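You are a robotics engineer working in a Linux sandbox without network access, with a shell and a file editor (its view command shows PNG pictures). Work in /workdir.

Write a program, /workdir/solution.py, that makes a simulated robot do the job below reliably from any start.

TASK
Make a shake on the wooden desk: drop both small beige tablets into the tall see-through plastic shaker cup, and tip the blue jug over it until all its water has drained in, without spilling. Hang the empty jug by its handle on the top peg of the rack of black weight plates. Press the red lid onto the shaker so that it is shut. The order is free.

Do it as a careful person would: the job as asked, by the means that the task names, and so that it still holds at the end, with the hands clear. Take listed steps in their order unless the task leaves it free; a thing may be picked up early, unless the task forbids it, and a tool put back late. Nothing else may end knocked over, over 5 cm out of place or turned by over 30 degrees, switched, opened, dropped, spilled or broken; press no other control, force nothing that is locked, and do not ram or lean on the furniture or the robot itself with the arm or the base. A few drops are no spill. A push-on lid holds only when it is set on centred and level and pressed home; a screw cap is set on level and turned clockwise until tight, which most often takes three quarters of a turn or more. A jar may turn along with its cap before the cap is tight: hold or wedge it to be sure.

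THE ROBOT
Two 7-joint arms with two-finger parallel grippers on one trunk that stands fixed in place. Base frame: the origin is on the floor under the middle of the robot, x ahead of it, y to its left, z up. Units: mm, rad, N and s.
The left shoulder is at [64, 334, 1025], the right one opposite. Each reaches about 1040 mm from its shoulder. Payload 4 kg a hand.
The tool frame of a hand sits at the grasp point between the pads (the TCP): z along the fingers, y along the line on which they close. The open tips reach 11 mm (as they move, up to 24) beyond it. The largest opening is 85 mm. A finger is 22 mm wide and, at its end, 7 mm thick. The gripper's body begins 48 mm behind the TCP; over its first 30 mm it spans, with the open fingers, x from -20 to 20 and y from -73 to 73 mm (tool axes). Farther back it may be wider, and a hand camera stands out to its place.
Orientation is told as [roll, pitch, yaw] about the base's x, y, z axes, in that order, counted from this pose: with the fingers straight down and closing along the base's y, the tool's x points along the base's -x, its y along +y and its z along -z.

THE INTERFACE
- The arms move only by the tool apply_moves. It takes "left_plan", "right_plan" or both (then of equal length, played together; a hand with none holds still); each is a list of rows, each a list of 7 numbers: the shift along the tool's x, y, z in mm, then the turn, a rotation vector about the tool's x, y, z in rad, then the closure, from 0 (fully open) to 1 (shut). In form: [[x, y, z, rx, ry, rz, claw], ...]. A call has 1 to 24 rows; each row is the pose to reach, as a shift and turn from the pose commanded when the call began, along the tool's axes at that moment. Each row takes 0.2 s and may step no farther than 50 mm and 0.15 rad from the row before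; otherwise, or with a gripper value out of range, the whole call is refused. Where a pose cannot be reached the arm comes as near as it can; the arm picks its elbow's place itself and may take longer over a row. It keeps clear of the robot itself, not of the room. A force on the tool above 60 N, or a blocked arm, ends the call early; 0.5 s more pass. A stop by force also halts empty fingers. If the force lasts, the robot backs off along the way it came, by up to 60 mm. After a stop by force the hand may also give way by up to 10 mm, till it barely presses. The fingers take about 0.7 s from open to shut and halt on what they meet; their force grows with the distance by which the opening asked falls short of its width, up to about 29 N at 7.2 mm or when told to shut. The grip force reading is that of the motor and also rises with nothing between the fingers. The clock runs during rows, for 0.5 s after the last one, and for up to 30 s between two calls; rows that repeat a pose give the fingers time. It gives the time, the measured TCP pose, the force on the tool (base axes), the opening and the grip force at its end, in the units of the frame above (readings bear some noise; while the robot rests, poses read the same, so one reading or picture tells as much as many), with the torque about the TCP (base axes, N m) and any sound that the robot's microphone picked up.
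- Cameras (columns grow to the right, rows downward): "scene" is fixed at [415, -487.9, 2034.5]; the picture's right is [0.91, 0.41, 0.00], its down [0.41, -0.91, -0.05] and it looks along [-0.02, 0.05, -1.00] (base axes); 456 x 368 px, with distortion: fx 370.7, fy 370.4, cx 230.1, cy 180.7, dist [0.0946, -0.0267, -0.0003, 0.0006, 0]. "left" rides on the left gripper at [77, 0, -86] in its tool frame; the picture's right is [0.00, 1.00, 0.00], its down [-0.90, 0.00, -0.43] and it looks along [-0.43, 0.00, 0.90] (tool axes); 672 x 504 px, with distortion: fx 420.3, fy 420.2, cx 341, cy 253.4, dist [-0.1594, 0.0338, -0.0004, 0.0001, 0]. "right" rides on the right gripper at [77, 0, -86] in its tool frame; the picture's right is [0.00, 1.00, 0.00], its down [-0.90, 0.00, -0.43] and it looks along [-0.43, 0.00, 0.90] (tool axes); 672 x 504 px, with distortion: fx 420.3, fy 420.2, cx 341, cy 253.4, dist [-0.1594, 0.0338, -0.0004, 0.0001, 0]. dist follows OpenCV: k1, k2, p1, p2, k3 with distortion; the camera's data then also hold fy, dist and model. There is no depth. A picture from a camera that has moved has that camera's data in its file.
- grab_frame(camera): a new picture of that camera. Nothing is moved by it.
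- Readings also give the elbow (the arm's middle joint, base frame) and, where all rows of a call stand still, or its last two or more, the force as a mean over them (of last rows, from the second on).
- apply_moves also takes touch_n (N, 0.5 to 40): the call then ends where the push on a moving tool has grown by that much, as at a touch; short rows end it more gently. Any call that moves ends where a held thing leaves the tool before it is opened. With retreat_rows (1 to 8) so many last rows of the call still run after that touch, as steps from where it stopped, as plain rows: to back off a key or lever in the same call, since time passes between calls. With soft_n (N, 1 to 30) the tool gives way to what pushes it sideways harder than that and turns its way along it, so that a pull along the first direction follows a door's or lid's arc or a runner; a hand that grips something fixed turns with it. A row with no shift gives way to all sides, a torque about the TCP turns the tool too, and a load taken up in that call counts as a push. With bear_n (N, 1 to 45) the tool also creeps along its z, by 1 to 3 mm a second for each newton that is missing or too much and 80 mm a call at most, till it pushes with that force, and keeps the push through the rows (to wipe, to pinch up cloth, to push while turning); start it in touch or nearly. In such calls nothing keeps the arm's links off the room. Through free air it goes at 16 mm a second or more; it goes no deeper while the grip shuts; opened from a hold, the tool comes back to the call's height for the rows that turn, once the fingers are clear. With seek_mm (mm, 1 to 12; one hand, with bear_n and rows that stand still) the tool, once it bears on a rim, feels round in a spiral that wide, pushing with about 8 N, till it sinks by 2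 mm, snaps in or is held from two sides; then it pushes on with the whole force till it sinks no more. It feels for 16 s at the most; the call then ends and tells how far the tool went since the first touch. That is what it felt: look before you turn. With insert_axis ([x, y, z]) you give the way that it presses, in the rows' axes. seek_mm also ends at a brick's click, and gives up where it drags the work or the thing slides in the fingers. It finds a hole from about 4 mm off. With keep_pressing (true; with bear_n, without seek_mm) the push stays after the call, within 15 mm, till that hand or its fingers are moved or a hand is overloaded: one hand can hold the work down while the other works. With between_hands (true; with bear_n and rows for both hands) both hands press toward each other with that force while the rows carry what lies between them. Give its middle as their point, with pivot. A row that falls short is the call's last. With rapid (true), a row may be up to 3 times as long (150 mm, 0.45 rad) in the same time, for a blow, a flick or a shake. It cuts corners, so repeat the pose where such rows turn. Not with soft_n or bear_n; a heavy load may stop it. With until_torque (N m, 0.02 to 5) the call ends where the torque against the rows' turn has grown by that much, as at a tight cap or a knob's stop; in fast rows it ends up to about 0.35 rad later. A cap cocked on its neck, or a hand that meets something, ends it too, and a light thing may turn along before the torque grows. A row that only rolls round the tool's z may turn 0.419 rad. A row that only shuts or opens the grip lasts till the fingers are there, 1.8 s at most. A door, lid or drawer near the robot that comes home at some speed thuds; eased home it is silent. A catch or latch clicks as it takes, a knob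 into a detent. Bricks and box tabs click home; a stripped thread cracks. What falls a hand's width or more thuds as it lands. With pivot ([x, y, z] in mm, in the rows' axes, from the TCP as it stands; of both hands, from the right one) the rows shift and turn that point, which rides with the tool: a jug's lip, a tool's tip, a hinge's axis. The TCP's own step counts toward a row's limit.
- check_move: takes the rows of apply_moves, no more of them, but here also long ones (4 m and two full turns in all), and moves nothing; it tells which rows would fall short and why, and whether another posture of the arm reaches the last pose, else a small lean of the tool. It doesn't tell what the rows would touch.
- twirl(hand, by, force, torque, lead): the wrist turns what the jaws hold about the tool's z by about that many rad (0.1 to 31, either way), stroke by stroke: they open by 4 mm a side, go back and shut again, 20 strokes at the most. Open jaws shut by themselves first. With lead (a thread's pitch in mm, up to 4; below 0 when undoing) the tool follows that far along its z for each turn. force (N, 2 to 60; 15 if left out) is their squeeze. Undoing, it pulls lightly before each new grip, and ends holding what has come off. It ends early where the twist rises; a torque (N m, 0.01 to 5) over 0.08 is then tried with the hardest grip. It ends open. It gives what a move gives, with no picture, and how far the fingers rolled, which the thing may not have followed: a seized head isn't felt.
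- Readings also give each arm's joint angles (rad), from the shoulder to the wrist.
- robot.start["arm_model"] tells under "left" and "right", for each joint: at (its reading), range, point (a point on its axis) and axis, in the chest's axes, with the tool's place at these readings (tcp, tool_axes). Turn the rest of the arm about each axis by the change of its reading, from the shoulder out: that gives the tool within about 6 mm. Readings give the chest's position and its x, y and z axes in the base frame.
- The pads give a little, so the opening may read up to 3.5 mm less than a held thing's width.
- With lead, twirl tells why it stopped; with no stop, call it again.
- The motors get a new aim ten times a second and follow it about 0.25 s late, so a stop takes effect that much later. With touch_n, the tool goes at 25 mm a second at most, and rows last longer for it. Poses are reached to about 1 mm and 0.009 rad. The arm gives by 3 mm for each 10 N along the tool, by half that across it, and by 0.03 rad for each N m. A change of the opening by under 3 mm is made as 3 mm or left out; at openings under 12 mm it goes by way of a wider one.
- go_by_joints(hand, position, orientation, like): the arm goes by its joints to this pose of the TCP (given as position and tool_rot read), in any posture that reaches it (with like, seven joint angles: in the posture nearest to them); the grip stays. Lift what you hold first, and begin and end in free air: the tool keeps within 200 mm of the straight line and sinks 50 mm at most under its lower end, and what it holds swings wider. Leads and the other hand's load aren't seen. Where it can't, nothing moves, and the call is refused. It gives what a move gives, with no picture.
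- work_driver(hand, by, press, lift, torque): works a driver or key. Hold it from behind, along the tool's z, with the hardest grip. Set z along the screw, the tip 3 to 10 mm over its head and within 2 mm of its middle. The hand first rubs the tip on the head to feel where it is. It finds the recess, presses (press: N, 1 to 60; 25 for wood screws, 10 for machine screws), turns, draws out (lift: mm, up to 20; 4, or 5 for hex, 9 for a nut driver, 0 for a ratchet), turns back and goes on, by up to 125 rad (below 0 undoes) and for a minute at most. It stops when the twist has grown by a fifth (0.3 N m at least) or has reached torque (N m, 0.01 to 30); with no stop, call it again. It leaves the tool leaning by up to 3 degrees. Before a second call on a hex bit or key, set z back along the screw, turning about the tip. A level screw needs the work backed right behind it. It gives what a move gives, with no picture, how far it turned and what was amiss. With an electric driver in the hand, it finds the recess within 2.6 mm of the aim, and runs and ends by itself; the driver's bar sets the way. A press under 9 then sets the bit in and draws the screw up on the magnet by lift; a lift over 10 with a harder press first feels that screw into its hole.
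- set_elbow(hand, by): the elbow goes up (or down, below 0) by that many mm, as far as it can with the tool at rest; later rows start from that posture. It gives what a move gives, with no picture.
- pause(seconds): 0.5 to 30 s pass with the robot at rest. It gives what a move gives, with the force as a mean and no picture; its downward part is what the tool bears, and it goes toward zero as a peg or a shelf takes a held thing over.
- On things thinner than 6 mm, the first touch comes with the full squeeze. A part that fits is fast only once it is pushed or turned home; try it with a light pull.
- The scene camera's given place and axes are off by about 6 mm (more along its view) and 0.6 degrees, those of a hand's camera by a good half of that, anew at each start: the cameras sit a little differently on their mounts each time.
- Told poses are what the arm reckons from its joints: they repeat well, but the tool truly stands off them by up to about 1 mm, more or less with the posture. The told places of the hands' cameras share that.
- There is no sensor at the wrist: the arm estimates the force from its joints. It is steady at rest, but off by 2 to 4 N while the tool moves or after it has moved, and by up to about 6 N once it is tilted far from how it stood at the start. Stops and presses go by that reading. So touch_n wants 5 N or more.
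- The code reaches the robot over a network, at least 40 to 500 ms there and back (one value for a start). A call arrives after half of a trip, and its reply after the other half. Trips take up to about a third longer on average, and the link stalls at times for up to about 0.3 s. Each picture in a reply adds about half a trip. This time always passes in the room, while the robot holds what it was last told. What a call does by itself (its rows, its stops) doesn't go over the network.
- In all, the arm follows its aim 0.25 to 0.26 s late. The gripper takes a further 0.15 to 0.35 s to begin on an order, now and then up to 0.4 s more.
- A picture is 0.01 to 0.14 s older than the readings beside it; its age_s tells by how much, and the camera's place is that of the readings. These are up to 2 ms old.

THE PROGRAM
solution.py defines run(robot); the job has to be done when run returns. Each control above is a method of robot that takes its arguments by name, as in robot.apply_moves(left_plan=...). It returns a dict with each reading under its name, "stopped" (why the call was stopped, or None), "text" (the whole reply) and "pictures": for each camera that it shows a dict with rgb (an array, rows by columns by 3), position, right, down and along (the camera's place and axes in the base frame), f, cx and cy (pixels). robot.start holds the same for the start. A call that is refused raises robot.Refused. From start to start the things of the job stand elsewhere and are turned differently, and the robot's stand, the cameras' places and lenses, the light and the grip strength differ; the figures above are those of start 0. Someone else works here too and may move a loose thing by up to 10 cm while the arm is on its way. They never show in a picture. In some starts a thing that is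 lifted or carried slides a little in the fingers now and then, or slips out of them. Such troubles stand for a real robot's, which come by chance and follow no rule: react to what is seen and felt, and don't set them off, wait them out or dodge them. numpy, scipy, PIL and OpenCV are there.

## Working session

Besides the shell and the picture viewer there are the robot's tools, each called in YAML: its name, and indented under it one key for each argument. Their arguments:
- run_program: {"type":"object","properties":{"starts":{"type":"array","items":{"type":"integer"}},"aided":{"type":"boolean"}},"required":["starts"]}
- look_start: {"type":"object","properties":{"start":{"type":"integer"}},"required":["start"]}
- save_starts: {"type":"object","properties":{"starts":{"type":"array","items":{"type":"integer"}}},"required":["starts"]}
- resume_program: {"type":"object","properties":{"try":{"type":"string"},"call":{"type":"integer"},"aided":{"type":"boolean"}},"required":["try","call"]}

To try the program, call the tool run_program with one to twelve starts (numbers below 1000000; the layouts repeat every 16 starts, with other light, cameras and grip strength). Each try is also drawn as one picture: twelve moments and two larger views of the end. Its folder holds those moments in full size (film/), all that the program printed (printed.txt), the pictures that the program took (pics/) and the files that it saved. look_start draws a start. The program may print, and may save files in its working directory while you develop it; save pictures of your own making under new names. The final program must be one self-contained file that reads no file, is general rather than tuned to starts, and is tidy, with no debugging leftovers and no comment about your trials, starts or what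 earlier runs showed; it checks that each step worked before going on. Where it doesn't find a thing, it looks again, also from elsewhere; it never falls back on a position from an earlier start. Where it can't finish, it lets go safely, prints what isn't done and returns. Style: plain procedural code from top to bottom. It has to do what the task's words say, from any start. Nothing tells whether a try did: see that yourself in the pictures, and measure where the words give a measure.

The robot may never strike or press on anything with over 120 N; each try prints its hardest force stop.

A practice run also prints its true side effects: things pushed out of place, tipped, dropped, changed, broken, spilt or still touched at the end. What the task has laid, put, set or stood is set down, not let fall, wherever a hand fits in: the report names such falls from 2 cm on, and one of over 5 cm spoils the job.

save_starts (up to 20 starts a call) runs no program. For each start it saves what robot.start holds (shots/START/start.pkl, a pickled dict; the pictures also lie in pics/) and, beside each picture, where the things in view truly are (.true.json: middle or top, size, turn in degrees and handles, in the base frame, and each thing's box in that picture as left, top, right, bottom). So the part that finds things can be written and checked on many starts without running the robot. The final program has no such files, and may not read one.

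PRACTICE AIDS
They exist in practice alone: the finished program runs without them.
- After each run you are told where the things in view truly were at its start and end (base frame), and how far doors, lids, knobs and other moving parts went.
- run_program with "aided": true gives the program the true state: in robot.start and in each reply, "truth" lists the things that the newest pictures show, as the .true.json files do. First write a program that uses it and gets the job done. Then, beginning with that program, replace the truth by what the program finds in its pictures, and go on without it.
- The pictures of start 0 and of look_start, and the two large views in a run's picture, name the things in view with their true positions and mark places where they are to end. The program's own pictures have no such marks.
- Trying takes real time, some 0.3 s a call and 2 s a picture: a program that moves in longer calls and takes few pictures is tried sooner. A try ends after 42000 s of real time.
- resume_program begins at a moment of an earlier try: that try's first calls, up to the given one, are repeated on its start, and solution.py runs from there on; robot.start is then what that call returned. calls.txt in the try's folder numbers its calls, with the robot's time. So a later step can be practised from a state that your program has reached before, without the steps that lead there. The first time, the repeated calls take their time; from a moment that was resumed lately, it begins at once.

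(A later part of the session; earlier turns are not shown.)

```bash
cd /workdir; grep -n "===== pour" runs/025_start86/log.txt | head; awk '/===== pour/{f=1} f' runs/025_start86/log.txt | cut -c1-210
```

```text
59:===== pour [] t=122
149:===== pour [] t=251
206:===== pour [] t=322
266:===== pour [] t=395
298:===== pour [] t=447
324:===== pour [] t=507
350:===== pour [] t=551
377:===== pour [] t=605
===== pour [] t=122
  -- take ['jug'] t=122
  begin right 140/30 cost 3.5
#55 131.2 apply r rows2  desk[-393.2  -75.4  148.2] op85.1/0.0 F[-1.1 -2.8  0.1] slack1.16  
#56 look right 0.83 [ 2.6 -0.1 -4.6] 
    seen: jug [-359.6 -101.7]  moved0.8   scores [0.33, 0.86, 0.0]
#57 133.9 apply r rows4  desk[-393.4  -75.8  148.2] op85.1/0.0 F[-1.7 -1.9 -1. ] slack1.16  
#58 137.1 apply r rows10 touch desk[-373.4  -90.6  105.1] op85.1/0.1 F[-1.4 -1.9 -0.5] slack1.09  
#59 look right 0.84 [ 2.6 -0.1 -4.6] 
      fit jug 0.79 [ 0.2 -0.1 -0.5] [0.  0.  0.1]
#60 140.5 apply r rows8 touch desk[-359.7 -101.6   74.2] op85.1/0.1 F[-2.4 -2.3  0.2] slack1.02  
#61 look right 0.86 [ 2.6 -0.1 -4.6] 
      fit jug 0.76 [ 0.2 -0.3 -0.5] [0.  0.  0.2]
#62 143.5 apply r rows2  desk[-359.6 -101.8   74.6] op66.7/32.0 F[-1.9 -2.3  0.1] slack1.02  
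#63 145.8 apply r rows7  desk[-359.5 -102.    94.5] op66.7/31.4 F[-1.3 -2.2 -4.4] slack1.01  
#64 look right 0.86 [ 2.6 -0.1 -4.6] 
    grip change [-0.1 -0.1  0.5] [0.4 0.3 0. ] tilt 0.3 [0.85] water 1
#65 151.1 apply r rows19  desk[-360.2  -55.2  109.6] op66.7/31.9 F[-2.4  0.  -3.5] slack0.74  
  -- set_down ['right'] t=151
#66 152.7 apply r rows4  desk[-360.2  -55.4  109.8] op66.7/31.1 F[-2.2  0.5 -3.3] slack0.74  
#67 look right 0.86 [ 2.6 -0.1 -4.6] 
    grip change [-0. -0.  0.] [ 0.  -0.1  0.2] tilt 0.2 [0.82] water 1
#68 155.2 apply r rows5  desk[-359.9  -55.5   94.8] op66.7/31.6 F[-1.9 -0.8 -3.1] slack0.76  
#69 look right 0.86 [ 2.6 -0.1 -4.6] 
    grip change [-0.  0. -0.] [-0.  -0.1 -0.1] tilt 0.3 [0.78] water 1
#70 158.1 apply r rows7 touch desk[-359.6  -54.7   80.7] op66.7/31.7 F[-2.5 -1.5 -3. ] slack0.78  
#71 161.4 apply r rows15 touch desk[-359.6  -55.5   75.1] op66.7/31.7 F[-0.3 -0.4 -1.4] slack0.78 stopped in row 12 (right hand): the force on the tool changed by as much as was asked; the commanded pose now  
#72 163.3 apply r rows2  desk[-359.6  -55.5   75.2] op85.1/0.0 F[-1.  -0.7  0. ] slack0.78  
#73 166.5 apply r rows12  desk[-400.4  -69.   148.7] op85.1/0.0 F[-1.4 -0.6 -0.9] slack0.82  
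#74 look right 0.86 [ 2.6 -0.1 -4.6] 
    seen: jug [-359.6  -55.6]  moved0.8   scores [0.32, 0.87, 0.0]
  -- take ['jug'] t=166
  begin right 30/45 cost 2.5
#79 look right 0.87 [ 2.6 -0.1 -4.6] 
    seen: cup [-517.3  -51.9]  moved0.0 | jug [-359.8  -55.1]  moved0.6 | lid [-561.3 -218.1]  moved1.1   scores [0.97, 0.89, 0.8]
#80 183.2 apply r rows4  desk[-359.6    5.2  135.8] op85.1/0.2 F[-0.5 -1.8 -1.8] slack0.78  
#81 186.4 apply r rows10 touch desk[-359.9  -30.7   99.8] op85.1/0.0 F[-0.5 -2.7 -1.6] slack0.78  
#82 look right 0.87 [ 2.6 -0.1 -4.6] 
      fit jug 0.82 [-0.2 -0.1 -0.4] [0.  0.  0.1]
#83 189.8 apply r rows8 touch desk[-360.1  -55.    75.3] op85.1/0.0 F[ 0.4 -2.4 -1. ] slack0.76  
#84 look right 0.88 [ 2.6 -0.1 -4.6] 
      fit jug 0.77 [-0.4 -0.1 -0.6] [ 0.  0. -0.]
#85 193.0 apply r rows2  desk[-359.6  -54.7   76.1] op66.0/32.0 F[ 0.  -2.5 -1.2] slack0.76  
#86 195.3 apply r rows7  desk[-359.3  -55.4   95.4] op66.0/31.4 F[ 0.5 -0.9 -5. ] slack0.74  
#87 look right 0.88 [ 2.6 -0.1 -4.6] 
    grip change [-0.3  0.2  1.1] [-0.1 -1.4  0. ] tilt 1.5 [0.72] water 1
#88 201.2 apply r rows22  desk[-401.3   64.1  238.7] op66.0/31.8 F[ 0.2 -1.6 -3.7] slack0.42  
#89 look right 0.88 [ 2.6 -0.1 -4.6] 
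    seen: cup [-517.3  -51.9]  moved0.0 | lid [-561.1 -217.8]  moved0.4   scores [0.97, 0.83]
  -- tip ['right'] t=201
#90 look right 0.88 [ 2.6 -0.1 -4.6] 
    grip change [ 0.   0.1 -0.4] [-0.  -1.  -0.1] tilt 1.1 [0.79] water 1
    seen: cup [-517.3  -51.9]  moved0.0 | lid [-561.  -217.7]  moved0.2   scores [0.97, 0.82]
#91 206.0 apply r rows10  desk[-450.6   14.3  235.5] op66.0/31.5 F[-1.2 -1.7 -5.2] slack0.72  
#92 look right 0.88 [ 2.6 -0.1 -4.6] 
    grip change [-0.1 -0.  -0.2] [ 0.1 -0.7  0. ] tilt 4.7 [0.78] water 1
    seen: cup [-517.3  -51.9]  moved0.0 | lid [-561.3 -217.8]  moved0.3   scores [0.97, 0.84]
#93 210.6 apply r rows14  desk[-475.    -9.3  219.7] op66.0/32.2 F[-0.7 -1.9 -4.2] slack0.98  
#94 look right 0.88 [ 2.6 -0.1 -4.6] 
    grip change [-0.  -0.1  0. ] [0.1 0.2 0.1] tilt 24.6 [0.56] water 1
    seen: cup [-517.4  -53.2]  moved1.3   scores [1.24, 0.0]
#95 214.4 apply r rows10  desk[-477.6  -13.   217. ] op66.0/31.6 F[-0.4 -0.7 -3. ] slack1.06  
#96 look right 0.88 [ 2.6 -0.1 -4.6] 
    grip change [ 0.   0.  -0.1] [-0.  -0.2  0.1] tilt 38.2 [0.59] water 1
#97 217.7 apply r rows9  desk[-478.4  -14.5  207.9] op66.0/31.5 F[ 0.2 -2.6 -2.9] slack1.15  
#98 look right 0.88 [ 2.6 -0.1 -4.6] 
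    grip change [-0.   0.  -0.1] [-0.1 -0.3 -0.1] tilt 49.0 [0.56] water 1
#99 221.0 apply r rows9  desk[-481.4  -17.1  201.2] op66.0/31.8 F[-1.1 -0.2 -1.5] slack1.08  
#100 look right 0.88 [ 2.6 -0.1 -4.6] 
    grip change [ 1.9 -0.7  4. ] [ 0.4 15.9 -0. ] tilt 46.9 [0.54, 0.54, 0.63, 0.55, 0.05, 0.65, 0.51, 0.68, 0.65, 0.64, 0.59, 0.52, 0.63, 0.14, 0.05, 0.13] water 1
#101 226.4 apply r rows16  desk[-443.9   23.4  250.1] op66.0/31.9 F[-0.3 -1.5 -4. ] slack0.51  
pour: the jug has slid in the fingers
===== recover [] t=226
#102 231.8 apply r rows22  desk[-361.6  -51.5  112.5] op66.0/31.4 F[-2.5 -2.7 -3.6] slack0.93  
  brought set the jug down cost 2.8 59
  -- set_down ['right'] t=232
#103 233.4 apply r rows4  desk[-361.8  -51.5  113.1] op66.0/31.4 F[-2.6 -2.5 -3.7] slack0.93  
#104 look right 0.88 [ 2.6 -0.1 -4.6] 
    grip change [ 0.2  0.1 -0.8] [ 0.2 -0.4 -0.1] tilt 0.5 [0.66] water 1
#105 235.9 apply r rows5  desk[-361.8  -52.3   97. ] op66.0/31.0 F[-0.9 -2.6 -3.5] slack0.96  
#106 look right 0.88 [ 2.6 -0.1 -4.6] 
    grip change [ 0.   0.  -0.2] [ 0.  -0.3  0.1] tilt 0.3 [0.68] water 1
#107 238.8 apply r rows7 touch desk[-361.3  -52.    82.9] op66.0/31.7 F[-0.5 -2.  -4.9] slack0.97  
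#108 241.4 apply r rows15 touch desk[-361.1  -52.    80. ] op66.0/31.9 F[-1.2 -1.  -1.9] slack0.97 stopped in row 8 (right hand): the force on the tool changed by as much as was asked; the commanded pose now l 
#109 243.1 apply r rows2  desk[-361.2  -51.9   80. ] op85.1/0.1 F[-1.4 -2.1 -0.3] slack0.98  
#110 246.3 apply r rows12  desk[-377.    -7.7  151.3] op85.1/0.1 F[-0.9 -2.1 -0.8] slack1.05  
#111 look right 0.88 [ 2.6 -0.1 -4.6] 
    seen: jug [-366.7  -40.4]  MOVED16.1   scores [0.2, 0.8, 0.0]
  -- withdraw ['right'] t=246
#112 250.9 apply r rows13  desk[-384.5   15.7  288.6] op85.1/0.2 F[ 0.6 -1.5 -0.7] slack0.83  
===== pour [] t=251
  -- take ['jug'] t=251
  begin right 30/45 cost 2.0
#114 look right 0.88 [ 2.6 -0.1 -4.6] 
    seen: jug [-366.9  -40.2]  moved0.2   scores [0.53, 0.83, 0.0]
#115 257.5 apply r rows4  desk[-386.9   15.9  135.6] op85.1/0.1 F[-1.2 -1.6  0.6] slack1.17  
#116 260.7 apply r rows10 touch desk[-375.   -17.    99.7] op85.1/0.1 F[-1.2 -2.3  0.2] slack1.16  
#117 look right 0.88 [ 2.6 -0.1 -4.6] 
      fit jug 0.80 [ 0.2 -0.2 -0.1] [ 0.   0.  -0.1]
#118 264.1 apply r rows8 touch desk[-366.3  -40.6   75.3] op85.1/0.0 F[-1.6 -1.8 -1.6] slack1.11  
#119 look right 0.88 [ 2.6 -0.1 -4.6] 
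      fit jug 0.78 [-0.2 -0.1 -0.5] [ 0.  0. -0.]
#120 267.3 apply r rows2  desk[-366.2  -40.2   75.7] op66.5/32.1 F[-1.9 -2.  -1.6] slack1.11  
#121 269.6 apply r rows7  desk[-367.   -40.6   95.5] op66.5/31.5 F[ 0.2 -2.6 -4.5] slack1.14  
#122 look right 0.88 [ 2.6 -0.1 -4.6] 
    grip change [-0.6  0.4  0.6] [ 0.1 -0.4 -0. ] tilt 0.4 [0.78] water 1
#123 275.4 apply r rows22  desk[-401.5   62.1  238.6] op66.5/31.6 F[ 0.8 -1.8 -3. ] slack0.41  
#124 look right 0.88 [ 2.6 -0.1 -4.6] 
    seen: cup [-517.4  -53.2]  moved0.0 | lid [-561.1 -217.5]  moved0.3   scores [0.97, 0.76]
  -- tip ['right'] t=275
#125 look right 0.88 [ 2.6 -0.1 -4.6] 
    grip change [ 0.   0.1 -0.2] [-0.  -0.5 -0. ] tilt 0.7 [0.82] water 1
    seen: cup [-517.4  -53.2]  moved0.0 | lid [-561.1 -217.6]  moved0.1   scores [0.97, 0.82]
#126 280.1 apply r rows10  desk[-451.2   12.4  234.9] op66.5/31.6 F[-0.1 -2.7 -5.6] slack0.70  
#127 look right 0.88 [ 2.6 -0.1 -4.6] 
    grip change [-0.1 -0.  -0.2] [ 0.1 -0.7 -0.1] tilt 4.5 [0.8] water 1
    seen: cup [-517.4  -53.2]  moved0.0 | lid [-561.2 -218.4]  moved0.9   scores [0.97, 0.82]
#128 284.7 apply r rows14  desk[-474.9  -11.9  219. ] op66.5/31.7 F[-1.3 -2.1 -2.7] slack0.96  
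#129 look right 0.88 [ 2.6 -0.1 -4.6] 
    grip change [-0.  -0.  -0.1] [-0.  -0.1  0.1] tilt 25.0 [0.55, 0.52, 0.62, 0.55, 0.67, 0.57, 0.6] water 1
    seen: cup [-517.5  -53.3]  moved0.1   scores [1.3, 0.0]
#130 288.6 apply r rows10  desk[-477.  -14.  216.] op66.5/31.8 F[-0.8 -1.3 -3.1] slack1.04  
#131 look right 0.88 [ 2.6 -0.1 -4.6] 
    grip change [ 0.   0.1 -0. ] [-0.1 -0.   0.1] tilt 38.0 [0.58] water 1
#132 291.9 apply r rows9  desk[-478.4  -15.3  207.6] op66.5/31.7 F[-0.8 -1.3 -3.8] slack1.12  
#133 look right 0.88 [ 2.6 -0.1 -4.6] 
    grip change [ 1.7 -0.8  3.3] [ 0.7 13.4 -0.1] tilt 38.1 [0.5, 0.55, 0.68, 0.65, 0.09, 0.63, 0.65, 0.64, 0.08, 0.5, 0.68, 0.06, 0.21] water 1
#134 296.5 apply r rows13  desk[-443.9   21.8  249.6] op66.0/31.6 F[-0.1 -1.6 -2.6] slack0.50  
pour: the jug has slid in the fingers
===== recover [] t=296
#135 301.8 apply r rows21  desk[-368.1  -38.4  112.7] op66.0/32.1 F[-0.9 -1.6 -3.7] slack1.00  
  brought set the jug down cost 2.7 0
  -- set_down ['right'] t=302
#136 303.5 apply r rows4  desk[-368.   -38.5  113.1] op66.0/31.6 F[-1.  -1.8 -3.7] slack1.00  
#137 look right 0.88 [ 2.6 -0.1 -4.6] 
    grip change [ 0.1  0.1 -0.6] [ 0.1 -0.4 -0.2] tilt 0.5 [0.69] water 1
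#138 306.1 apply r rows5  desk[-368.1  -37.5   96.9] op66.0/31.1 F[ 0.3 -2.  -4.7] slack1.03  
#139 look right 0.88 [ 2.6 -0.1 -4.6] 
    grip change [-0.1 -0.   0. ] [ 0.  -0.2  0.1] tilt 0.2 [0.71] water 1
#140 309.2 apply r rows7 touch desk[-368.   -37.6   82.9] op66.0/31.5 F[-0.3 -1.9 -4.7] slack1.04  
#141 311.9 apply r rows15 touch desk[-367.6  -37.8   79.6] op66.0/31.2 F[-0.7 -2.2 -1.6] slack1.04 stopped in row 9 (right hand): the force on the tool changed by as much as was asked; the commanded pose now l 
#142 313.6 apply r rows2  desk[-367.6  -37.8   79.5] op85.1/0.1 F[-0.8 -1.5  0. ] slack1.04  
#143 316.8 apply r rows12  desk[-382.3    7.1  150.1] op85.1/0.0 F[-0.5 -1.7 -1. ] slack1.10  
#144 look right 0.88 [ 2.6 -0.1 -4.6] 
    seen: jug [-373.1  -23.7]  MOVED17.7   scores [0.0, 0.85, 0.0]
  -- withdraw ['right'] t=317
#145 321.5 apply r rows13  desk[-389.8   31.   287.8] op85.1/0.1 F[-0.2 -2.5 -1.1] slack0.86  
===== pour [] t=322
  -- take ['jug'] t=322
  begin right 30/45 cost 2.7
#147 look right 0.88 [ 2.6 -0.1 -4.6] 
    seen: jug [-373.2  -23.4]  moved0.3 | lid [-561.5 -218. ]  moved0.5   scores [0.43, 0.86, 0.71]
#148 327.9 apply r rows4  desk[-392.2   33.3  135.9] op85.1/0.1 F[-1.5 -2.3 -1.8] slack1.15  
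#149 331.1 apply r rows10 touch desk[-381.1   -0.2  100. ] op85.1/0.0 F[-1.2 -0.3 -0.5] slack1.17  
#150 look right 0.88 [ 2.6 -0.1 -4.6] 
      fit jug 0.80 [-0.1 -0.2 -0.3] [0. 0. 0.]
#151 334.4 apply r rows8 touch desk[-373.2  -22.9   75.4] op85.1/0.0 F[-1.2 -2.3 -1. ] slack1.11  
#152 look right 0.88 [ 2.6 -0.1 -4.6] 
      fit jug 0.83 [-0.4 -0.4 -0.5] [0. 0. 0.]
#153 337.6 apply r rows2  desk[-373.   -23.1   76. ] op66.0/31.5 F[-0.8 -2.2 -1.3] slack1.11  
#154 339.9 apply r rows7  desk[-373.1  -23.5   95.3] op66.0/32.1 F[-0.8 -3.1 -3.9] slack1.15  
#155 look right 0.88 [ 2.6 -0.1 -4.6] 
    grip change [-0.2  0.2  1.1] [ 0.  -0.7  0.1] tilt 0.6 [0.75] water 1
#156 345.8 apply r rows22  desk[-401.3   62.9  238. ] op66.0/31.7 F[-0.5 -2.9 -3.3] slack0.42  
#157 look right 0.88 [ 2.6 -0.1 -4.6] 
    seen: cup [-517.5  -53.3]  moved0.0 | lid [-561.6 -217.9]  moved0.1   scores [0.97, 0.83]
  -- tip ['right'] t=346
#158 look right 0.88 [ 2.6 -0.1 -4.6] 
    grip change [-0.   0.  -0.2] [ 0.1 -0.6 -0.1] tilt 0.6 [0.75] water 1
    seen: cup [-517.5  -53.3]  moved0.0 | lid [-561.5 -217.9]  moved0.1   scores [0.97, 0.81]
#159 350.4 apply r rows10  desk[-450.6   13.6  235.9] op66.0/31.2 F[-1.2 -2.4 -5. ] slack0.70  
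#160 look right 0.88 [ 2.6 -0.1 -4.6] 
    grip change [-0.1 -0.  -0.3] [-0.  -0.9  0. ] tilt 4.7 [0.74] water 1
    seen: cup [-517.5  -53.3]  moved0.0 | lid [-561.2 -217.7]  moved0.3   scores [0.97, 0.79]
#161 354.9 apply r rows14  desk[-475.6  -11.   219.5] op66.0/31.5 F[-1.  -1.6 -3.4] slack0.97  
#162 look right 0.88 [ 2.6 -0.1 -4.6] 
    grip change [-0. -0. -0.] [ 0.1 -0.   0. ] tilt 25.1 [0.55, 0.56, 0.65, 0.56, 0.63, 0.56, 0.62] water 1
    seen: cup [-517.6  -53.3]  moved0.1   scores [1.26, 0.0]
#163 358.8 apply r rows10  desk[-477.6  -13.6  216.7] op66.0/31.5 F[ 0.2 -1.7 -3.5] slack1.05  
#164 look right 0.88 [ 2.6 -0.1 -4.6] 
    grip change [-0.   0.  -0.1] [ 0.  -0.4  0.2] tilt 38.4 [0.62] water 1
#165 362.1 apply r rows9  desk[-478.9  -14.4  208. ] op66.0/32.0 F[-0.4 -1.3 -4.2] slack1.13  
#166 look right 0.88 [ 2.6 -0.1 -4.6] 
    grip change [-0.   0.  -0.1] [ 0.  -0.3 -0.1] tilt 49.0 [0.56] water 1
#167 365.4 apply r rows9  desk[-481.3  -16.8  201.2] op66.0/30.9 F[-1.3 -1.6 -3.8] slack1.08  
#168 look right 0.88 [ 2.6 -0.1 -4.6] 
    grip change [ 1.8 -0.7  3.8] [ 0.5 15.   0. ] tilt 47.5 [0.52, 0.55, 0.62, 0.62, 0.05, 0.59, 0.53, 0.66, 0.62, 0.62, 0.18, 0.52, 0.61, 0.59, 0.1, 0.11] water 1
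#169 370.7 apply r rows16  desk[-444.4   23.1  250.2] op66.0/31.4 F[-0.1 -1.4 -4.7] slack0.51  
pour: the jug has slid in the fingers
===== recover [] t=371
#170 375.8 apply r rows21  desk[-375.5  -20.2  113.2] op66.0/31.4 F[ 0.  -2.6 -3.5] slack1.06  
  brought set the jug down cost 3.3 0
  -- set_down ['right'] t=376
#171 377.5 apply r rows4  desk[-375.3  -20.4  113.3] op66.0/31.9 F[-0.2 -2.4 -3.6] slack1.06  
#172 look right 0.88 [ 2.6 -0.1 -4.6] 
    grip change [ 0.2  0.1 -0.8] [ 0.2 -0.4 -0.1] tilt 0.4 [0.69] water 1
#173 380.0 apply r rows5  desk[-374.8  -20.3   96.9] op66.0/31.4 F[-1.5 -1.9 -5.1] slack1.07  
#174 look right 0.88 [ 2.6 -0.1 -4.6] 
    grip change [-0.1  0.   0. ] [ 0.1 -0.3  0.1] tilt 0.7 [0.64] water 1
#175 382.9 apply r rows7 touch desk[-374.6  -20.9   83.6] op66.0/31.8 F[-0.4 -2.5 -5.5] slack1.08  
#176 385.6 apply r rows15 touch desk[-375.1  -20.8   79.8] op66.0/31.6 F[-0.7 -0.8 -3.7] slack1.08 stopped in row 9 (right hand): the force on the tool changed by as much as was asked; the commanded pose now l 
#177 387.3 apply r rows2  desk[-375.   -20.9   79.9] op85.1/0.1 F[-0.3 -1.4 -1.8] slack1.08  heard: thud, thud
#178 390.6 apply r rows12  desk[-387.8   25.   150.9] op85.1/0.1 F[-0.3 -2.9 -2. ] slack1.13  
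#179 look right 0.88 [ 2.6 -0.1 -4.6] 
    seen: lid [-561.2 -218.2]  moved0.6   scores [0.4, 0.0, 0.72]
  -- withdraw ['right'] t=391
#180 395.0 apply r rows12  desk[-402.1   71.6  276.2] op85.1/0.1 F[-0.8 -2.  -2.7] slack0.89  
===== pour [] t=395
  -- take ['jug'] t=395
  begin right 30/45 cost 3.7
#182 look right 0.88 [ 2.6 -0.1 -4.6] 
    seen: lid [-561.4 -218.2]  moved0.2   scores [0.43, 0.01, 0.67]
  -- withdraw ['right'] t=398
#183 403.4 apply r rows15  desk[-412.5   93.9  299.5] op85.1/0.1 F[-0.2 -2.9 -0.6] slack1.07  
  begin right 0/180 cost 0.7
#186 look right 0.88 [ 2.6 -0.1 -4.6] 
    seen: cup [-517.5  -54.5]  moved1.2 | lid [-561.6 -218.7]  moved0.5   scores [1.77, 0.0, 0.95]
  begin right 0/180 cost 0.4
#188 look right 0.88 [ 2.6 -0.1 -4.6] 
    seen:    scores [0.49, 0.0, 0.0]
  begin right 0/180 cost 1.0
#190 look right 0.88 [ 2.6 -0.1 -4.6] 
    seen: cup [-516.3  -53.9]  moved1.4 | lid [-562.  -218.6]  moved0.4   scores [1.0, 0.0, 0.88]
  begin right 0/180 cost 0.5
#192 look right 0.88 [ 2.6 -0.1 -4.6] 
    seen: cup [-517.5  -53.8]  moved1.2 | lid [-561.4 -218.1]  moved0.7   scores [1.22, 0.0, 0.79]
  begin right 0/180 cost 2.5
#194 look right 0.88 [ 2.6 -0.1 -4.6] 
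    seen:    scores [0.61, 0.0, 0.0]
  begin right 0/180 cost 1.9
#196 look right 0.88 [ 2.6 -0.1 -4.6] 
    seen: cup [-517.3  -53.4]  moved0.4 | lid [-560.7 -218.1]  moved0.8   scores [1.56, 0.0, 0.77]
  begin right 0/180 cost 2.4
#198 look right 0.88 [ 2.6 -0.1 -4.6] 
    seen: cup [-517.3  -53.4]  moved0.0 | lid [-561.9 -218. ]  moved1.2   scores [0.97, 0.0, 0.78]
pour: cannot find: jug
===== recover [] t=442
  -- withdraw ['right'] t=442
#199 446.9 apply r rows12  desk[-393.6  142.3  427.7] op85.1/0.1 F[-1.1 -2.8 -0.2] slack0.92  
===== pour [] t=447
  begin right 0/180 cost 0.8
#202 look right 0.88 [ 2.6 -0.1 -4.6] 
    seen: cup [-517.4  -54.7]  moved1.3 | lid [-561.7 -219.1]  moved1.1   scores [1.81, 0.0, 0.85]
  begin right 0/180 cost 0.4
#204 look right 0.88 [ 2.6 -0.1 -4.6] 
    seen:    scores [0.51, 0.0, 0.0]
  begin right 0/180 cost 1.6
#206 look right 0.88 [ 2.6 -0.1 -4.6] 
    seen: cup [-518.4  -52.6]  moved2.4 | lid [-562.  -218.3]  moved0.8   scores [1.04, 0.0, 0.81]
  begin right 0/180 cost 1.1
#210 look right 0.88 [ 2.6 -0.1 -4.6] 
    seen: lid [-561.2 -219.3]  moved1.3   scores [0.85, 0.0, 0.86]
  begin right 0/180 cost 2.8
#216 look right 0.88 [ 2.6 -0.1 -4.6] 
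    seen:    scores [0.58, 0.0, 0.0]
  begin right 0/180 cost 2.0
#219 look right 0.88 [ 2.6 -0.1 -4.6] 
    seen: cup [-516.6  -53.2]  moved1.9 | lid [-561.8 -219.1]  moved0.7   scores [1.56, 0.0, 0.81]
  begin right 0/180 cost 1.8
#221 look right 0.88 [ 2.6 -0.1 -4.6] 
    seen: cup [-516.6  -53.2]  moved0.0   scores [0.97, 0.0, 0.0]
pour: cannot find: jug
===== recover [] t=503
  -- withdraw ['right'] t=503
#222 507.2 apply r rows13  desk[-441.5  -85.3  418.3] op85.1/0.1 F[-0.7 -1.8 -0.4] slack0.68  
===== pour [] t=507
  begin right 0/180 cost 0.3
#224 look right 0.88 [ 2.6 -0.1 -4.6] 
    seen: cup [-515.6  -52.4]  moved1.3 | lid [-561.4 -218.9]  moved0.5   scores [1.49, 0.0, 0.95]
  begin right 0/180 cost 0.8
#226 look right 0.88 [ 2.6 -0.1 -4.6] 
    seen:    scores [0.51, 0.0, 0.0]
  begin right 0/180 cost 1.1
#229 look right 0.88 [ 2.6 -0.1 -4.6] 
    seen: cup [-516.1  -55.3]  moved2.9 | lid [-561.9 -219. ]  moved0.5   scores [1.09, 0.0, 0.83]
  begin right 0/180 cost 1.0
#231 look right 0.88 [ 2.6 -0.1 -4.6] 
    seen: cup [-516.4  -52.5]  moved2.8 | lid [-561.5 -218.8]  moved0.4   scores [1.25, 0.0, 0.88]
  begin right 0/180 cost 2.7
#234 look right 0.88 [ 2.6 -0.1 -4.6] 
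    seen:    scores [0.59, 0.0, 0.0]
  begin right 0/180 cost 1.6
#236 look right 0.88 [ 2.6 -0.1 -4.6] 
    seen: cup [-518.2  -51.3]  moved2.1 | lid [-561.5 -218. ]  moved0.8   scores [1.55, 0.0, 0.82]
  begin right 0/180 cost 1.7
#239 look right 0.88 [ 2.6 -0.1 -4.6] 
    seen: cup [-518.2  -51.3]  moved0.0   scores [0.97, 0.0, 0.0]
pour: cannot find: jug
===== recover [] t=548
  -- withdraw ['right'] t=548
#240 551.1 apply r rows4  desk[-452.1  -19.4  239.9] op85.1/0.1 F[-3.5 -2.9 -1.9] slack0.69  
===== pour [] t=551
  begin right 0/180 cost 0.7
#243 look right 0.88 [ 2.6 -0.1 -4.6] 
    seen: cup [-517.4  -54.7]  moved3.5 | lid [-561.7 -218.9]  moved1.0   scores [1.83, 0.0, 0.97]
  begin right 0/180 cost 0.5
#245 look right 0.88 [ 2.6 -0.1 -4.6] 
    seen:    scores [0.46, 0.0, 0.0]
  begin right 0/180 cost 1.3
#247 look right 0.88 [ 2.6 -0.1 -4.6] 
    seen: cup [-517.4  -54.7]  moved0.0 | lid [-561.9 -218.8]  moved0.2   scores [0.97, 0.0, 0.85]
  begin right 0/180 cost 0.7
#249 look right 0.88 [ 2.6 -0.1 -4.6] 
    seen: cup [-516.6  -52.7]  moved2.2 | lid [-561.2 -218.7]  moved0.7   scores [1.17, 0.0, 0.83]
  begin left 0/180 cost 2.6
#257 591.5 apply l rows2  desk[-116.8   89.2  239.6] op85.1/0.1 F[ 1.3 -2.7  0.2] slack1.03  
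#258 look left 0.88 [-0.4 -3.7 -3.5] 
    seen:    scores [0.48, 0.0, 0.0]
  begin left 0/180 cost 2.5
#260 look left 0.88 [-0.4 -3.7 -3.5] 
    seen: cup [-516.6  -52.7]  moved0.0 | lid [-560.4 -219.9]  moved1.4   scores [0.97, 0.0, 0.86]
  begin left 0/180 cost 1.8
#262 look left 0.88 [-0.4 -3.7 -3.5] 
    seen: cup [-516.6  -52.7]  moved0.0 | lid [-561.2 -220. ]  moved0.8   scores [0.97, 0.0, 0.87]
pour: cannot find: jug
===== recover [] t=601
  -- withdraw ['left'] t=601
#263 604.9 apply l rows12  desk[-302.6  160.9  344.8] op85.1/0.0 F[ 0.8 -1.  -0.8] slack0.95  
===== pour [] t=605
  begin right 0/180 cost 1.5
#269 look right 0.88 [ 2.6 -0.1 -4.6] 
    seen: cup [-515.6  -52.4]  moved1.0 | lid [-561.4 -218.8]  moved1.3   scores [1.53, 0.0, 0.86]
  begin right 0/180 cost 1.4
#272 look right 0.88 [ 2.6 -0.1 -4.6] 
    seen:    scores [0.5, 0.0, 0.0]
  begin right 0/180 cost 1.2
#274 look right 0.88 [ 2.6 -0.1 -4.6] 
    seen: cup [-518.2  -52.5]  moved2.6 | lid [-562.  -218.9]  moved0.6   scores [1.81, 0.0, 0.8]
  begin right 0/180 cost 0.8
#276 look right 0.89 [ 2.4 -0.1 -4.5] 
    seen: cup [-516.9  -52.4]  moved1.3 | lid [-561.5 -218.7]  moved0.5   scores [1.16, 0.0, 0.85]
  begin right 0/180 cost 2.3
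#280 look right 0.89 [ 2.4 -0.1 -4.5] 
    seen:    scores [0.48, 0.0, 0.0]
  begin right 0/180 cost 1.3
#283 look right 0.89 [ 2.4 -0.1 -4.5] 
    seen: cup [-516.6  -52.2]  moved0.4 | lid [-561.2 -217.8]  moved1.0   scores [1.47, 0.0, 0.73]
  begin right 0/180 cost 2.2
#285 look right 0.89 [ 2.4 -0.1 -4.5] 
    seen: cup [-516.6  -52.2]  moved0.0   scores [0.97, 0.0, 0.0]
pour: cannot find: jug
===== recover [] t=657
  -- withdraw ['right'] t=657
#286 659.8 apply r rows6  desk[-397.5  -68.4  338.3] op85.1/0.0 F[-2.2 -0.8 -1.4] slack0.62  
not done: pouring the water in
not done: hanging the jug up
not done: pressing the lid on
END ['tablet 1', 'tablet 2'] t=665 calls 288 pics 97 cpu 57
```

```bash
cd /workdir; cat dev/src/a_head.py dev/src/h_ways.py
```

```text
"""Make a shake: pour the jug into the shaker, hang the jug up, drop both tablets in, press the lid on.

Lengths are in mm and poses are 4 x 4 matrices in the base frame. The program finds the desk, the rack
and the loose things in its pictures, and chooses hand, grip and posture for each step by testing many
candidates against the arms' reach and a model of the furniture.
"""
import itertools

import cv2
import numpy as np
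from scipy.sparse.csgraph import dijkstra
from scipy.spatial.transform import Rotation

HANDS = ("right", "left")
TABLETS = ("tablet 1", "tablet 2")
JOB = {"tablet 1": "dropping the first tablet in", "tablet 2": "dropping the second tablet in",
       "pour": "pouring the water in", "hang": "hanging the jug up", "lid": "pressing the lid on"}
DEG = np.pi / 180

# Shapes. Each thing's frame stands in the middle of its foot; the jug's x points to its handle.
CUP_RADIUS, CUP_HEIGHT = 37.0, 150.0
TABLET_RADIUS, TABLET_HEIGHT = 15.0, 16.0
LID_RADIUS, LID_HEIGHT, KNOB_RADIUS, KNOB_TOP = 39.5, 14.0, 15.5, 32.0
JUG_LIP = np.array([-38.0, 0.0, 100.0])
JUG_HOLE = np.array([49.5, 0.0, 65.0])
HANDLE_PATH = np.array([(29, 85), (40.1, 87.8), (52.1, 88.1), (63.5, 82.6), (70, 73.1), (71.7, 63.4), (67.5, 52.6),
                        (59.9, 41.9), (49.5, 32.6), (34.8, 26.5)])
PEG_RADIUS, PEG_FREE, PLATE_RADIUS = 12.5, 110.0, 65.0
DESK_HEIGHT, DESK_THICKNESS, PEG_HEIGHT = 780.0, 30.0, 1119.5
CAMERA_PLACE = np.array([77.0, 0.0, -86.0])

# The part of the desk that is searched, in the desk's frame.
MAP_STEP = 1.25
MAP_X, MAP_Y = np.arange(-800, 40, MAP_STEP), np.arange(-370, 60, MAP_STEP)

ARM = {}      # each arm's dimensions and joint ranges
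STATE = {}    # the newest readings, the commanded poses and what the hands hold
WORLD = {}    # the poses of the things found so far


class Trouble(Exception):
    """A step did not work."""


# ---------------------------------------------------------------- geometry

def unit(v):
    v = np.asarray(v, float)
    return v / np.linalg.norm(v, axis=-1, keepdims=True)


def wrap(angle):
    return (angle + np.pi) % (2 * np.pi) - np.pi


def grid(*axes):
    """All combinations of the given values, as one flat array for each."""
    return [g.ravel() for g in np.meshgrid(*axes, indexing="ij")]


def turn(axis, angle):
    """Poses turned about x, y or z."""
    k = "xyz".index(axis)
    i, j = (k + 1) % 3, (k + 2) % 3
    pose = np.zeros(np.shape(angle) + (4, 4))
    pose[..., k, k] = pose[..., 3, 3] = 1
    pose[..., i, i] = pose[..., j, j] = np.cos(angle)
    pose[..., j, i] = np.sin(angle)
    pose[..., i, j] = -pose[..., j, i]
    return pose


def shift(x, y, z):
    """Poses shifted along the axes."""
    place = np.stack(np.broadcast_arrays(x, y, z), -1)
    pose = np.zeros(place.shape[:-1] + (4, 4)) + np.eye(4)
    pose[..., :3, 3] = place
    return pose


def pose_of(place, rotvec=(0, 0, 0)):
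    pose = shift(*place)
    pose[:3, :3] = Rotation.from_rotvec(rotvec).as_matrix()
    return pose


def rotvec_of(pose):
    flat = Rotation.from_matrix(pose[..., :3, :3].reshape(-1, 3, 3)).as_rotvec()
    return flat.reshape(pose.shape[:-2] + (3,))


def inverse(pose):
    return np.linalg.inv(pose)


def carried(pose, points):
    """Points of a pose's own frame, in the outer frame."""
    return np.asarray(points, float) @ np.swapaxes(pose[..., :3, :3], -1, -2) + pose[..., None, :3, 3]


def spot(pose):
    return pose[..., :3, 3]


def heading(pose):
    return np.arctan2(pose[..., 1, 0], pose[..., 0, 0])


def apart(first, second):
    return np.linalg.norm(spot(first) - spot(second), axis=-1)


def raised(pose, height):
    return shift(0, 0, height) @ pose


def between(first, last, step, swing):
    """Evenly spaced poses after the first up to the last, along a new leading axis."""
    change = inverse(first) @ last
    path, twist = spot(change), rotvec_of(change)
    count = max(1, int(np.ceil(max(np.linalg.norm(path, axis=-1).max() / step,
                                   np.linalg.norm(twist, axis=-1).max() / swing))))
    share = (np.arange(1, count + 1) / count).reshape((-1,) + (1,) * path.ndim)
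    parts = shift(*np.moveaxis(share * path, -1, 0))
    parts[..., :3, :3] = Rotation.from_rotvec((share * twist).reshape(-1, 3)).as_matrix().reshape(
        parts.shape[:-2] + (3, 3))
    return first @ parts


DOWN = np.diag([-1.0, 1.0, -1.0, 1.0])


def leaning(side, lean):
    """Tool poses that point down while the wrist leans toward a side, with the camera on top."""
    return turn("z", side) @ turn("y", lean) @ DOWN


# ---------------------------------------------------------------- the ways of each step

BACK_OFF = shift(0, 0, -85)
# For each kind of thing: its width in the fingers, their opening on the way to it, and the opening to ask
# for a grip. The tablets are soft and bear only a light one.
WIDTHS = {"jug": (66, 85, 0), "lid": (31, 52, 0), "tablet": (30, 50, 27.3)}
# The jug's tilt, its lip's distance from the shaker's axis, and the lip's height over the rim.
POUR_STAGES = np.array([(0, 65, 112), (12, 32, 96), (25, 15, 75), (38, 12, 62), (49, 12, 45), (60, 12, 30),
                        (75, 12, 20), (95, 10, 15), (110, 8, 14), (122, 6, 14)])
DRAINING_TILT = 108
WIDEST_SWING = 240 * DEG
HANG_TILT = 64 * DEG


def jug_grips(sides, leans):
    """Grips from above, and their costs. The fingertips reach down the jug's shoulder, near to its centre
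    of weight, so that it does not swing. The wrist leans toward a side, counted from the handle; where
    handle or spout then come near a finger's links, the grip is a little higher."""
    side, lean = grid(np.array(sides) * DEG, np.array(leans) * DEG)
    askew = np.abs(np.sin(side) * np.sin(lean))
    usable = (askew < 0.44) & ((lean < 50 * DEG) | (np.cos(side) < 0))
    grips = shift(0, 0, 71 + 30 * np.maximum(askew - 0.2, 0)) @ leaning(side, lean)
    return grips[usable], (1.2 * np.sin(side) ** 2 + 3 * askew ** 2 + 0.5 * lean ** 2)[usable]


ASKEW = np.array([-40, -30, -15, 0, 15, 30, 40])
POUR_GRIPS = jug_grips(ASKEW, [15, 30, 45])
HANG_GRIPS = jug_grips(np.arange(156, 205, 12), [-15, 0, 15, 30, 45, 60])    # more askew, a finger meets the peg
CARRY_GRIPS = jug_grips(np.concatenate([ASKEW, 180 + ASKEW]), [0, 15, 30, 45, 60])


def low_grips(floor, leans):
    """Grips from all sides on something round, with the fingertips just over a floor, and their leans.
    With a lean below zero the camera is underneath."""
    side, lean = grid(np.arange(0, 360, 10) * DEG, np.array(leans) * DEG)
    slant = np.abs(lean)
    height = floor + 11 * (np.cos(slant) + np.sin(slant)) - 1.4 * np.sin(2 * slant)
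    return shift(0, 0, height) @ leaning(side, lean) @ shift(0, 0, -12), lean


def pick_way(name, poses, grips, back=BACK_OFF):
    """From the pose where the camera has a last look to the grip."""
    return ([poses @ grips @ back, poses @ grips],
            [leg(85, without=[name]), leg(WIDTHS[kind_of(name)][1], without=[name], touching=["desk"])])


def laden(name, *touching):
    return leg(WIDTHS[kind_of(name)][0], name, touching=touching)


def level(pose):
    """A pose set upright."""
    return shift(*np.moveaxis(spot(pose), -1, 0)) @ turn("z", heading(pose))


def carry_keys(start, swing, goal, height):
    """The upright jug's poses: up or down to a height over the desk, then to above the goal while it
    turns by a swing."""
    first, last = (level(raised(pose, DESK_HEIGHT + height - spot(pose)[..., 2])) for pose in (start, goal))
    halfway = shift(*np.moveaxis((spot(first) + spot(last)) / 2, -1, 0)) @ turn("z", heading(start) + swing / 2)
    return [first, halfway, last]


def pouring(bearing, tilt):
    """The jug's pose over the shaker, with its handle toward a bearing."""
    out, height = (np.interp(tilt, POUR_STAGES[:, 0], POUR_STAGES[:, k]) for k in (1, 2))
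    return (shift(*spot(WORLD["cup"])) @ turn("z", bearing) @ shift(out, 0, CUP_HEIGHT + height)
            @ turn("y", -tilt * DEG) @ shift(*-JUG_LIP))


def pour_way(jug, grips, swing):
    """From the upright jug to the end of pouring. The jug first halts where the camera sees the shaker
    past it: the farther out, the more the hand leans."""
    keys = [pouring(heading(jug) + swing, tilt) for tilt in POUR_STAGES[:, 0]]
    halt = keys[0] @ shift(3 * np.maximum(np.arccos(-grips[..., 2, 2]) / DEG - 25, 0), 0, 0)
    keys = carry_keys(jug, swing, halt, CUP_HEIGHT + 12) + keys[1:]
    legs = [laden("jug", "desk", "cup", *TABLETS)] + [laden("jug", "cup")] * (len(keys) - 1)
    return [key @ grips for key in keys], legs


def pour_plans(jugs, widest, wanted=1):
    """Ways to take up the jug from one of these poses and empty it, with a swing between the two."""
    grips, costs = POUR_GRIPS
    g, bearing = grid(range(len(grips)), np.arange(0, 360, 15) * DEG)
    tipping = best_ways([pouring(bearing, tilt) @ grips[g] for tilt in POUR_STAGES[:, 0]],
                        [laden("jug", "cup")] * len(POUR_STAGES), grips[g], costs[g], wanted=200 // len(jugs) + 10)
    tipping = least_costs(tipping, range(len(g)), len(g))
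    j, t, extra = grid(range(len(jugs)), np.flatnonzero(np.isfinite(np.minimum(*tipping.values()))), [-1, 0, 1])
    swing = wrap(bearing[t] - heading(jugs[j])) + 2 * np.pi * extra
    j, t, swing = (values[np.abs(swing) <= widest] for values in (j, t, swing))
    (pick, pick_legs), (way, legs) = pick_way("jug", jugs[j], grips[g[t]]), pour_way(jugs[j], grips[g[t]], swing)
    plans = best_ways(pick + way, pick_legs + legs, grips[g[t]],
                      {hand: costs[g[t]] + 0.3 * tipping[hand][t] for hand in HANDS}, wanted=wanted)
    return [dict(plan, stand=j[plan["index"]]) for plan in plans]


def hanging(side, tilt, skew, depth):
    """The jug's pose with its handle's hole on the peg's axis and its mouth to one side."""
    return (WORLD["rack"] @ shift(depth, 0, 0) @ turn("z", side * np.pi / 2 + skew) @ turn("y", -tilt)
            @ shift(*-JUG_HOLE))


def hang_choices():
    """Attitudes and depths in which the jug may go onto the peg, and their costs."""
    either_way = np.array([-1, 0, 1]) * DEG
    side, tilt, skew, depth = grid([-1, 1], HANG_TILT + 12 * either_way, 10 * either_way, [28, 42])
    return np.stack([side, tilt, skew, depth], 1), np.abs(tilt - HANG_TILT) * 4 + np.abs(skew) * 8 + (depth < 30)


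def hang_way(grips, choices):
    """Onto the peg, and the open hand's way back from the hanging jug."""
    side, tilt, skew, depth = choices.T
    hung = hanging(side, tilt, skew, depth) @ grips
    way = [hanging(side, tilt, skew, -45) @ grips, hung, raised(hung, -5), raised(hung, -5) @ BACK_OFF]
    return way, [laden("jug"), laden("jug", "peg"), laden("jug", "peg"), leg(85, without=["jug"])]


def hang_plans(jugs, wanted=1):
    """Ways to take up the jug from one of these poses with a grip by which it can be hung up. The
    camera is then on the handle's side, and sees both the handle and the peg."""
    grips, costs = HANG_GRIPS
    if "hang costs" not in STATE:
        choices, choice_costs = hang_choices()
        g, c = grid(range(len(grips)), range(len(choices)))
        plans = best_ways(*hang_way(grips[g], choices[c]), grips[g], costs[g] + choice_costs[c], wanted=300)
        STATE["hang costs"] = least_costs(plans, g, len(grips))
    j, g = grid(range(len(jugs)), range(len(grips)))
    way, legs = pick_way("jug", jugs[j], grips[g])
    plans = best_ways(way + [raised(way[1], 60)], legs + [laden("jug", "desk", *TABLETS)], grips[g],
                      {hand: STATE["hang costs"][hand][g] for hand in HANDS}, wanted=wanted)
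    return [dict(plan, stand=j[plan["index"]]) for plan in plans]


def free_places(name):
    """Poses on the desk where a thing has room."""
    x, y, angle = grid(np.arange(-600, -120, 40), np.arange(-55, -240, -35), np.arange(0, 360, 20) * DEG)
    poses, balls = WORLD["desk"] @ shift(x, y, 0) @ turn("z", angle), LOAD_BALLS[kind_of(name)]
    return poses[gap(carried(poses, balls[:, :3]), balls[:, 3], solids([name, "desk"])) > 22]


def rated_stands(stands, plans_for):
    """The cost of the jug's next step from each pose on the desk. Where that step is not possible, a pose
    counts as a poor stop on the way to the best one."""
    plans = plans_for(stands) if len(stands) else []
    best = stands[plans[0]["stand"]] if plans else WORLD["cup"]
    costs = 20 + 3 * np.abs(wrap(heading(stands) - heading(best))) + apart(stands, best) / 100
    for plan in reversed(plans):
        costs[plan["stand"]] = plan["cost"]
    return costs


def standing_way(name, grips, places):
    """Down onto the desk, and the open hand's way back."""
    down = places @ grips
    return ([raised(down, 35), down, down @ BACK_OFF],
            [laden(name), laden(name, "desk"), leg(WIDTHS[kind_of(name)][1], without=[name], touching=["desk"])])


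def shift_plans(stands, stand_costs):
    """Ways to take up the jug and carry it, upright, to a better stand."""
    jug, (grips, costs) = WORLD["jug"], CARRY_GRIPS
    picks = least_costs(best_ways(*pick_way("jug", jug, grips), grips, costs, wanted=20), range(len(grips)), len(grips))
    for most in (40, 200, len(stands)):
        g, height, s, extra = grid(np.flatnonzero(np.isfinite(np.minimum(*picks.values()))), [35, CUP_HEIGHT + 25],
                                   np.argsort(stand_costs)[:most], [-1, 0, 1])
        swing = wrap(heading(stands[s]) - heading(jug)) + 2 * np.pi * extra
        g, height, s, swing = (values[np.abs(swing) <= WIDEST_SWING] for values in (g, height, s, swing))
        (pick, pick_legs), (down, down_legs) = pick_way("jug", jug, grips[g]), standing_way("jug", grips[g], stands[s])
        way = pick + [key @ grips[g] for key in carry_keys(jug, swing, stands[s], height)] + down
        legs = pick_legs + [laden("jug", "desk", "cup", *TABLETS), laden("jug"), laden("jug")] + down_legs
        plans = best_ways(way, legs, grips[g],
                          {hand: 0.5 * picks[hand][g] + stand_costs[s] + height / 100 for hand in HANDS})
        if plans:
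            break
    return plans


def sighting(tools):
    """Poses, turned like these, from which the camera sees the shaker's whole rim past a small load."""
    to_rim = spot(raised(WORLD["cup"], CUP_HEIGHT)) - spot(tools)
    return shift(*np.moveaxis(to_rim, -1, 0)) @ tools @ shift(-51, 0, -118)


def drop_way(grip):
    """A tablet's way down to just over the shaker's mouth, in any pose of the hand."""
    side, lean, height = grid(np.arange(0, 360, 15) * DEG, np.arange(0, 61, 15) * DEG, [14, 24, 34])
    middle = carried(inverse(grip), [(0, 0, TABLET_HEIGHT / 2)])[0]
    over = shift(*spot(WORLD["cup"])) @ shift(0, 0, CUP_HEIGHT + height) @ leaning(side, lean) @ shift(*-middle)
    return [sighting(over), raised(over, 25), over], [leg(50)] * 3, lean ** 2 + height / 20


def tablet_plans(name):
    """Ways to take up a tablet with a hand that also reaches over the shaker. At the end of its reach the
    hand comes from less far back."""
    grips, lean = low_grips(2.5, np.arange(-40, 71, 5))
    way, legs, costs = drop_way(grips[0])
    drops = least_costs(best_ways(way, legs, costs=costs), np.zeros(len(costs), int), 1)
    g, back = grid(range(len(grips)), [85, 45])
    costs = lean[g] ** 2 + (lean[g] < 0) + 4 * (back < 85)
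    return best_ways(*pick_way(name, WORLD[name], grips[g], shift(0, 0, -back)), grips[g],
                     {hand: costs + drops[hand] for hand in HANDS})


def closing_way(grips, angle):
    """The lid's way down onto the shaker, and the open hand's way back."""
    seated = raised(WORLD["cup"], CUP_HEIGHT) @ turn("z", angle) @ grips
    way = [sighting(seated), raised(seated, 30), raised(seated, -8), raised(seated, 50)]
    return way, [laden("lid"), laden("lid"), leg(31, without=["lid", "cup"]), leg(52, without=["lid", "cup"])]


def lid_plans():
    leans = [0, 12, 25, 40]
    grips, lean = low_grips(LID_HEIGHT + 1.5, leans)
    group = np.arange(len(grips)) % len(leans)
    closing = least_costs(best_ways(*closing_way(grips, 0), grips, 8 * lean, wanted=len(grips)), group, len(leans))
    way, legs = pick_way("lid", WORLD["lid"], grips)
    return best_ways(way + [raised(way[1], 80)], legs + [laden("lid", "desk", *TABLETS)], grips,
                     {hand: closing[hand][group] for hand in HANDS})
```

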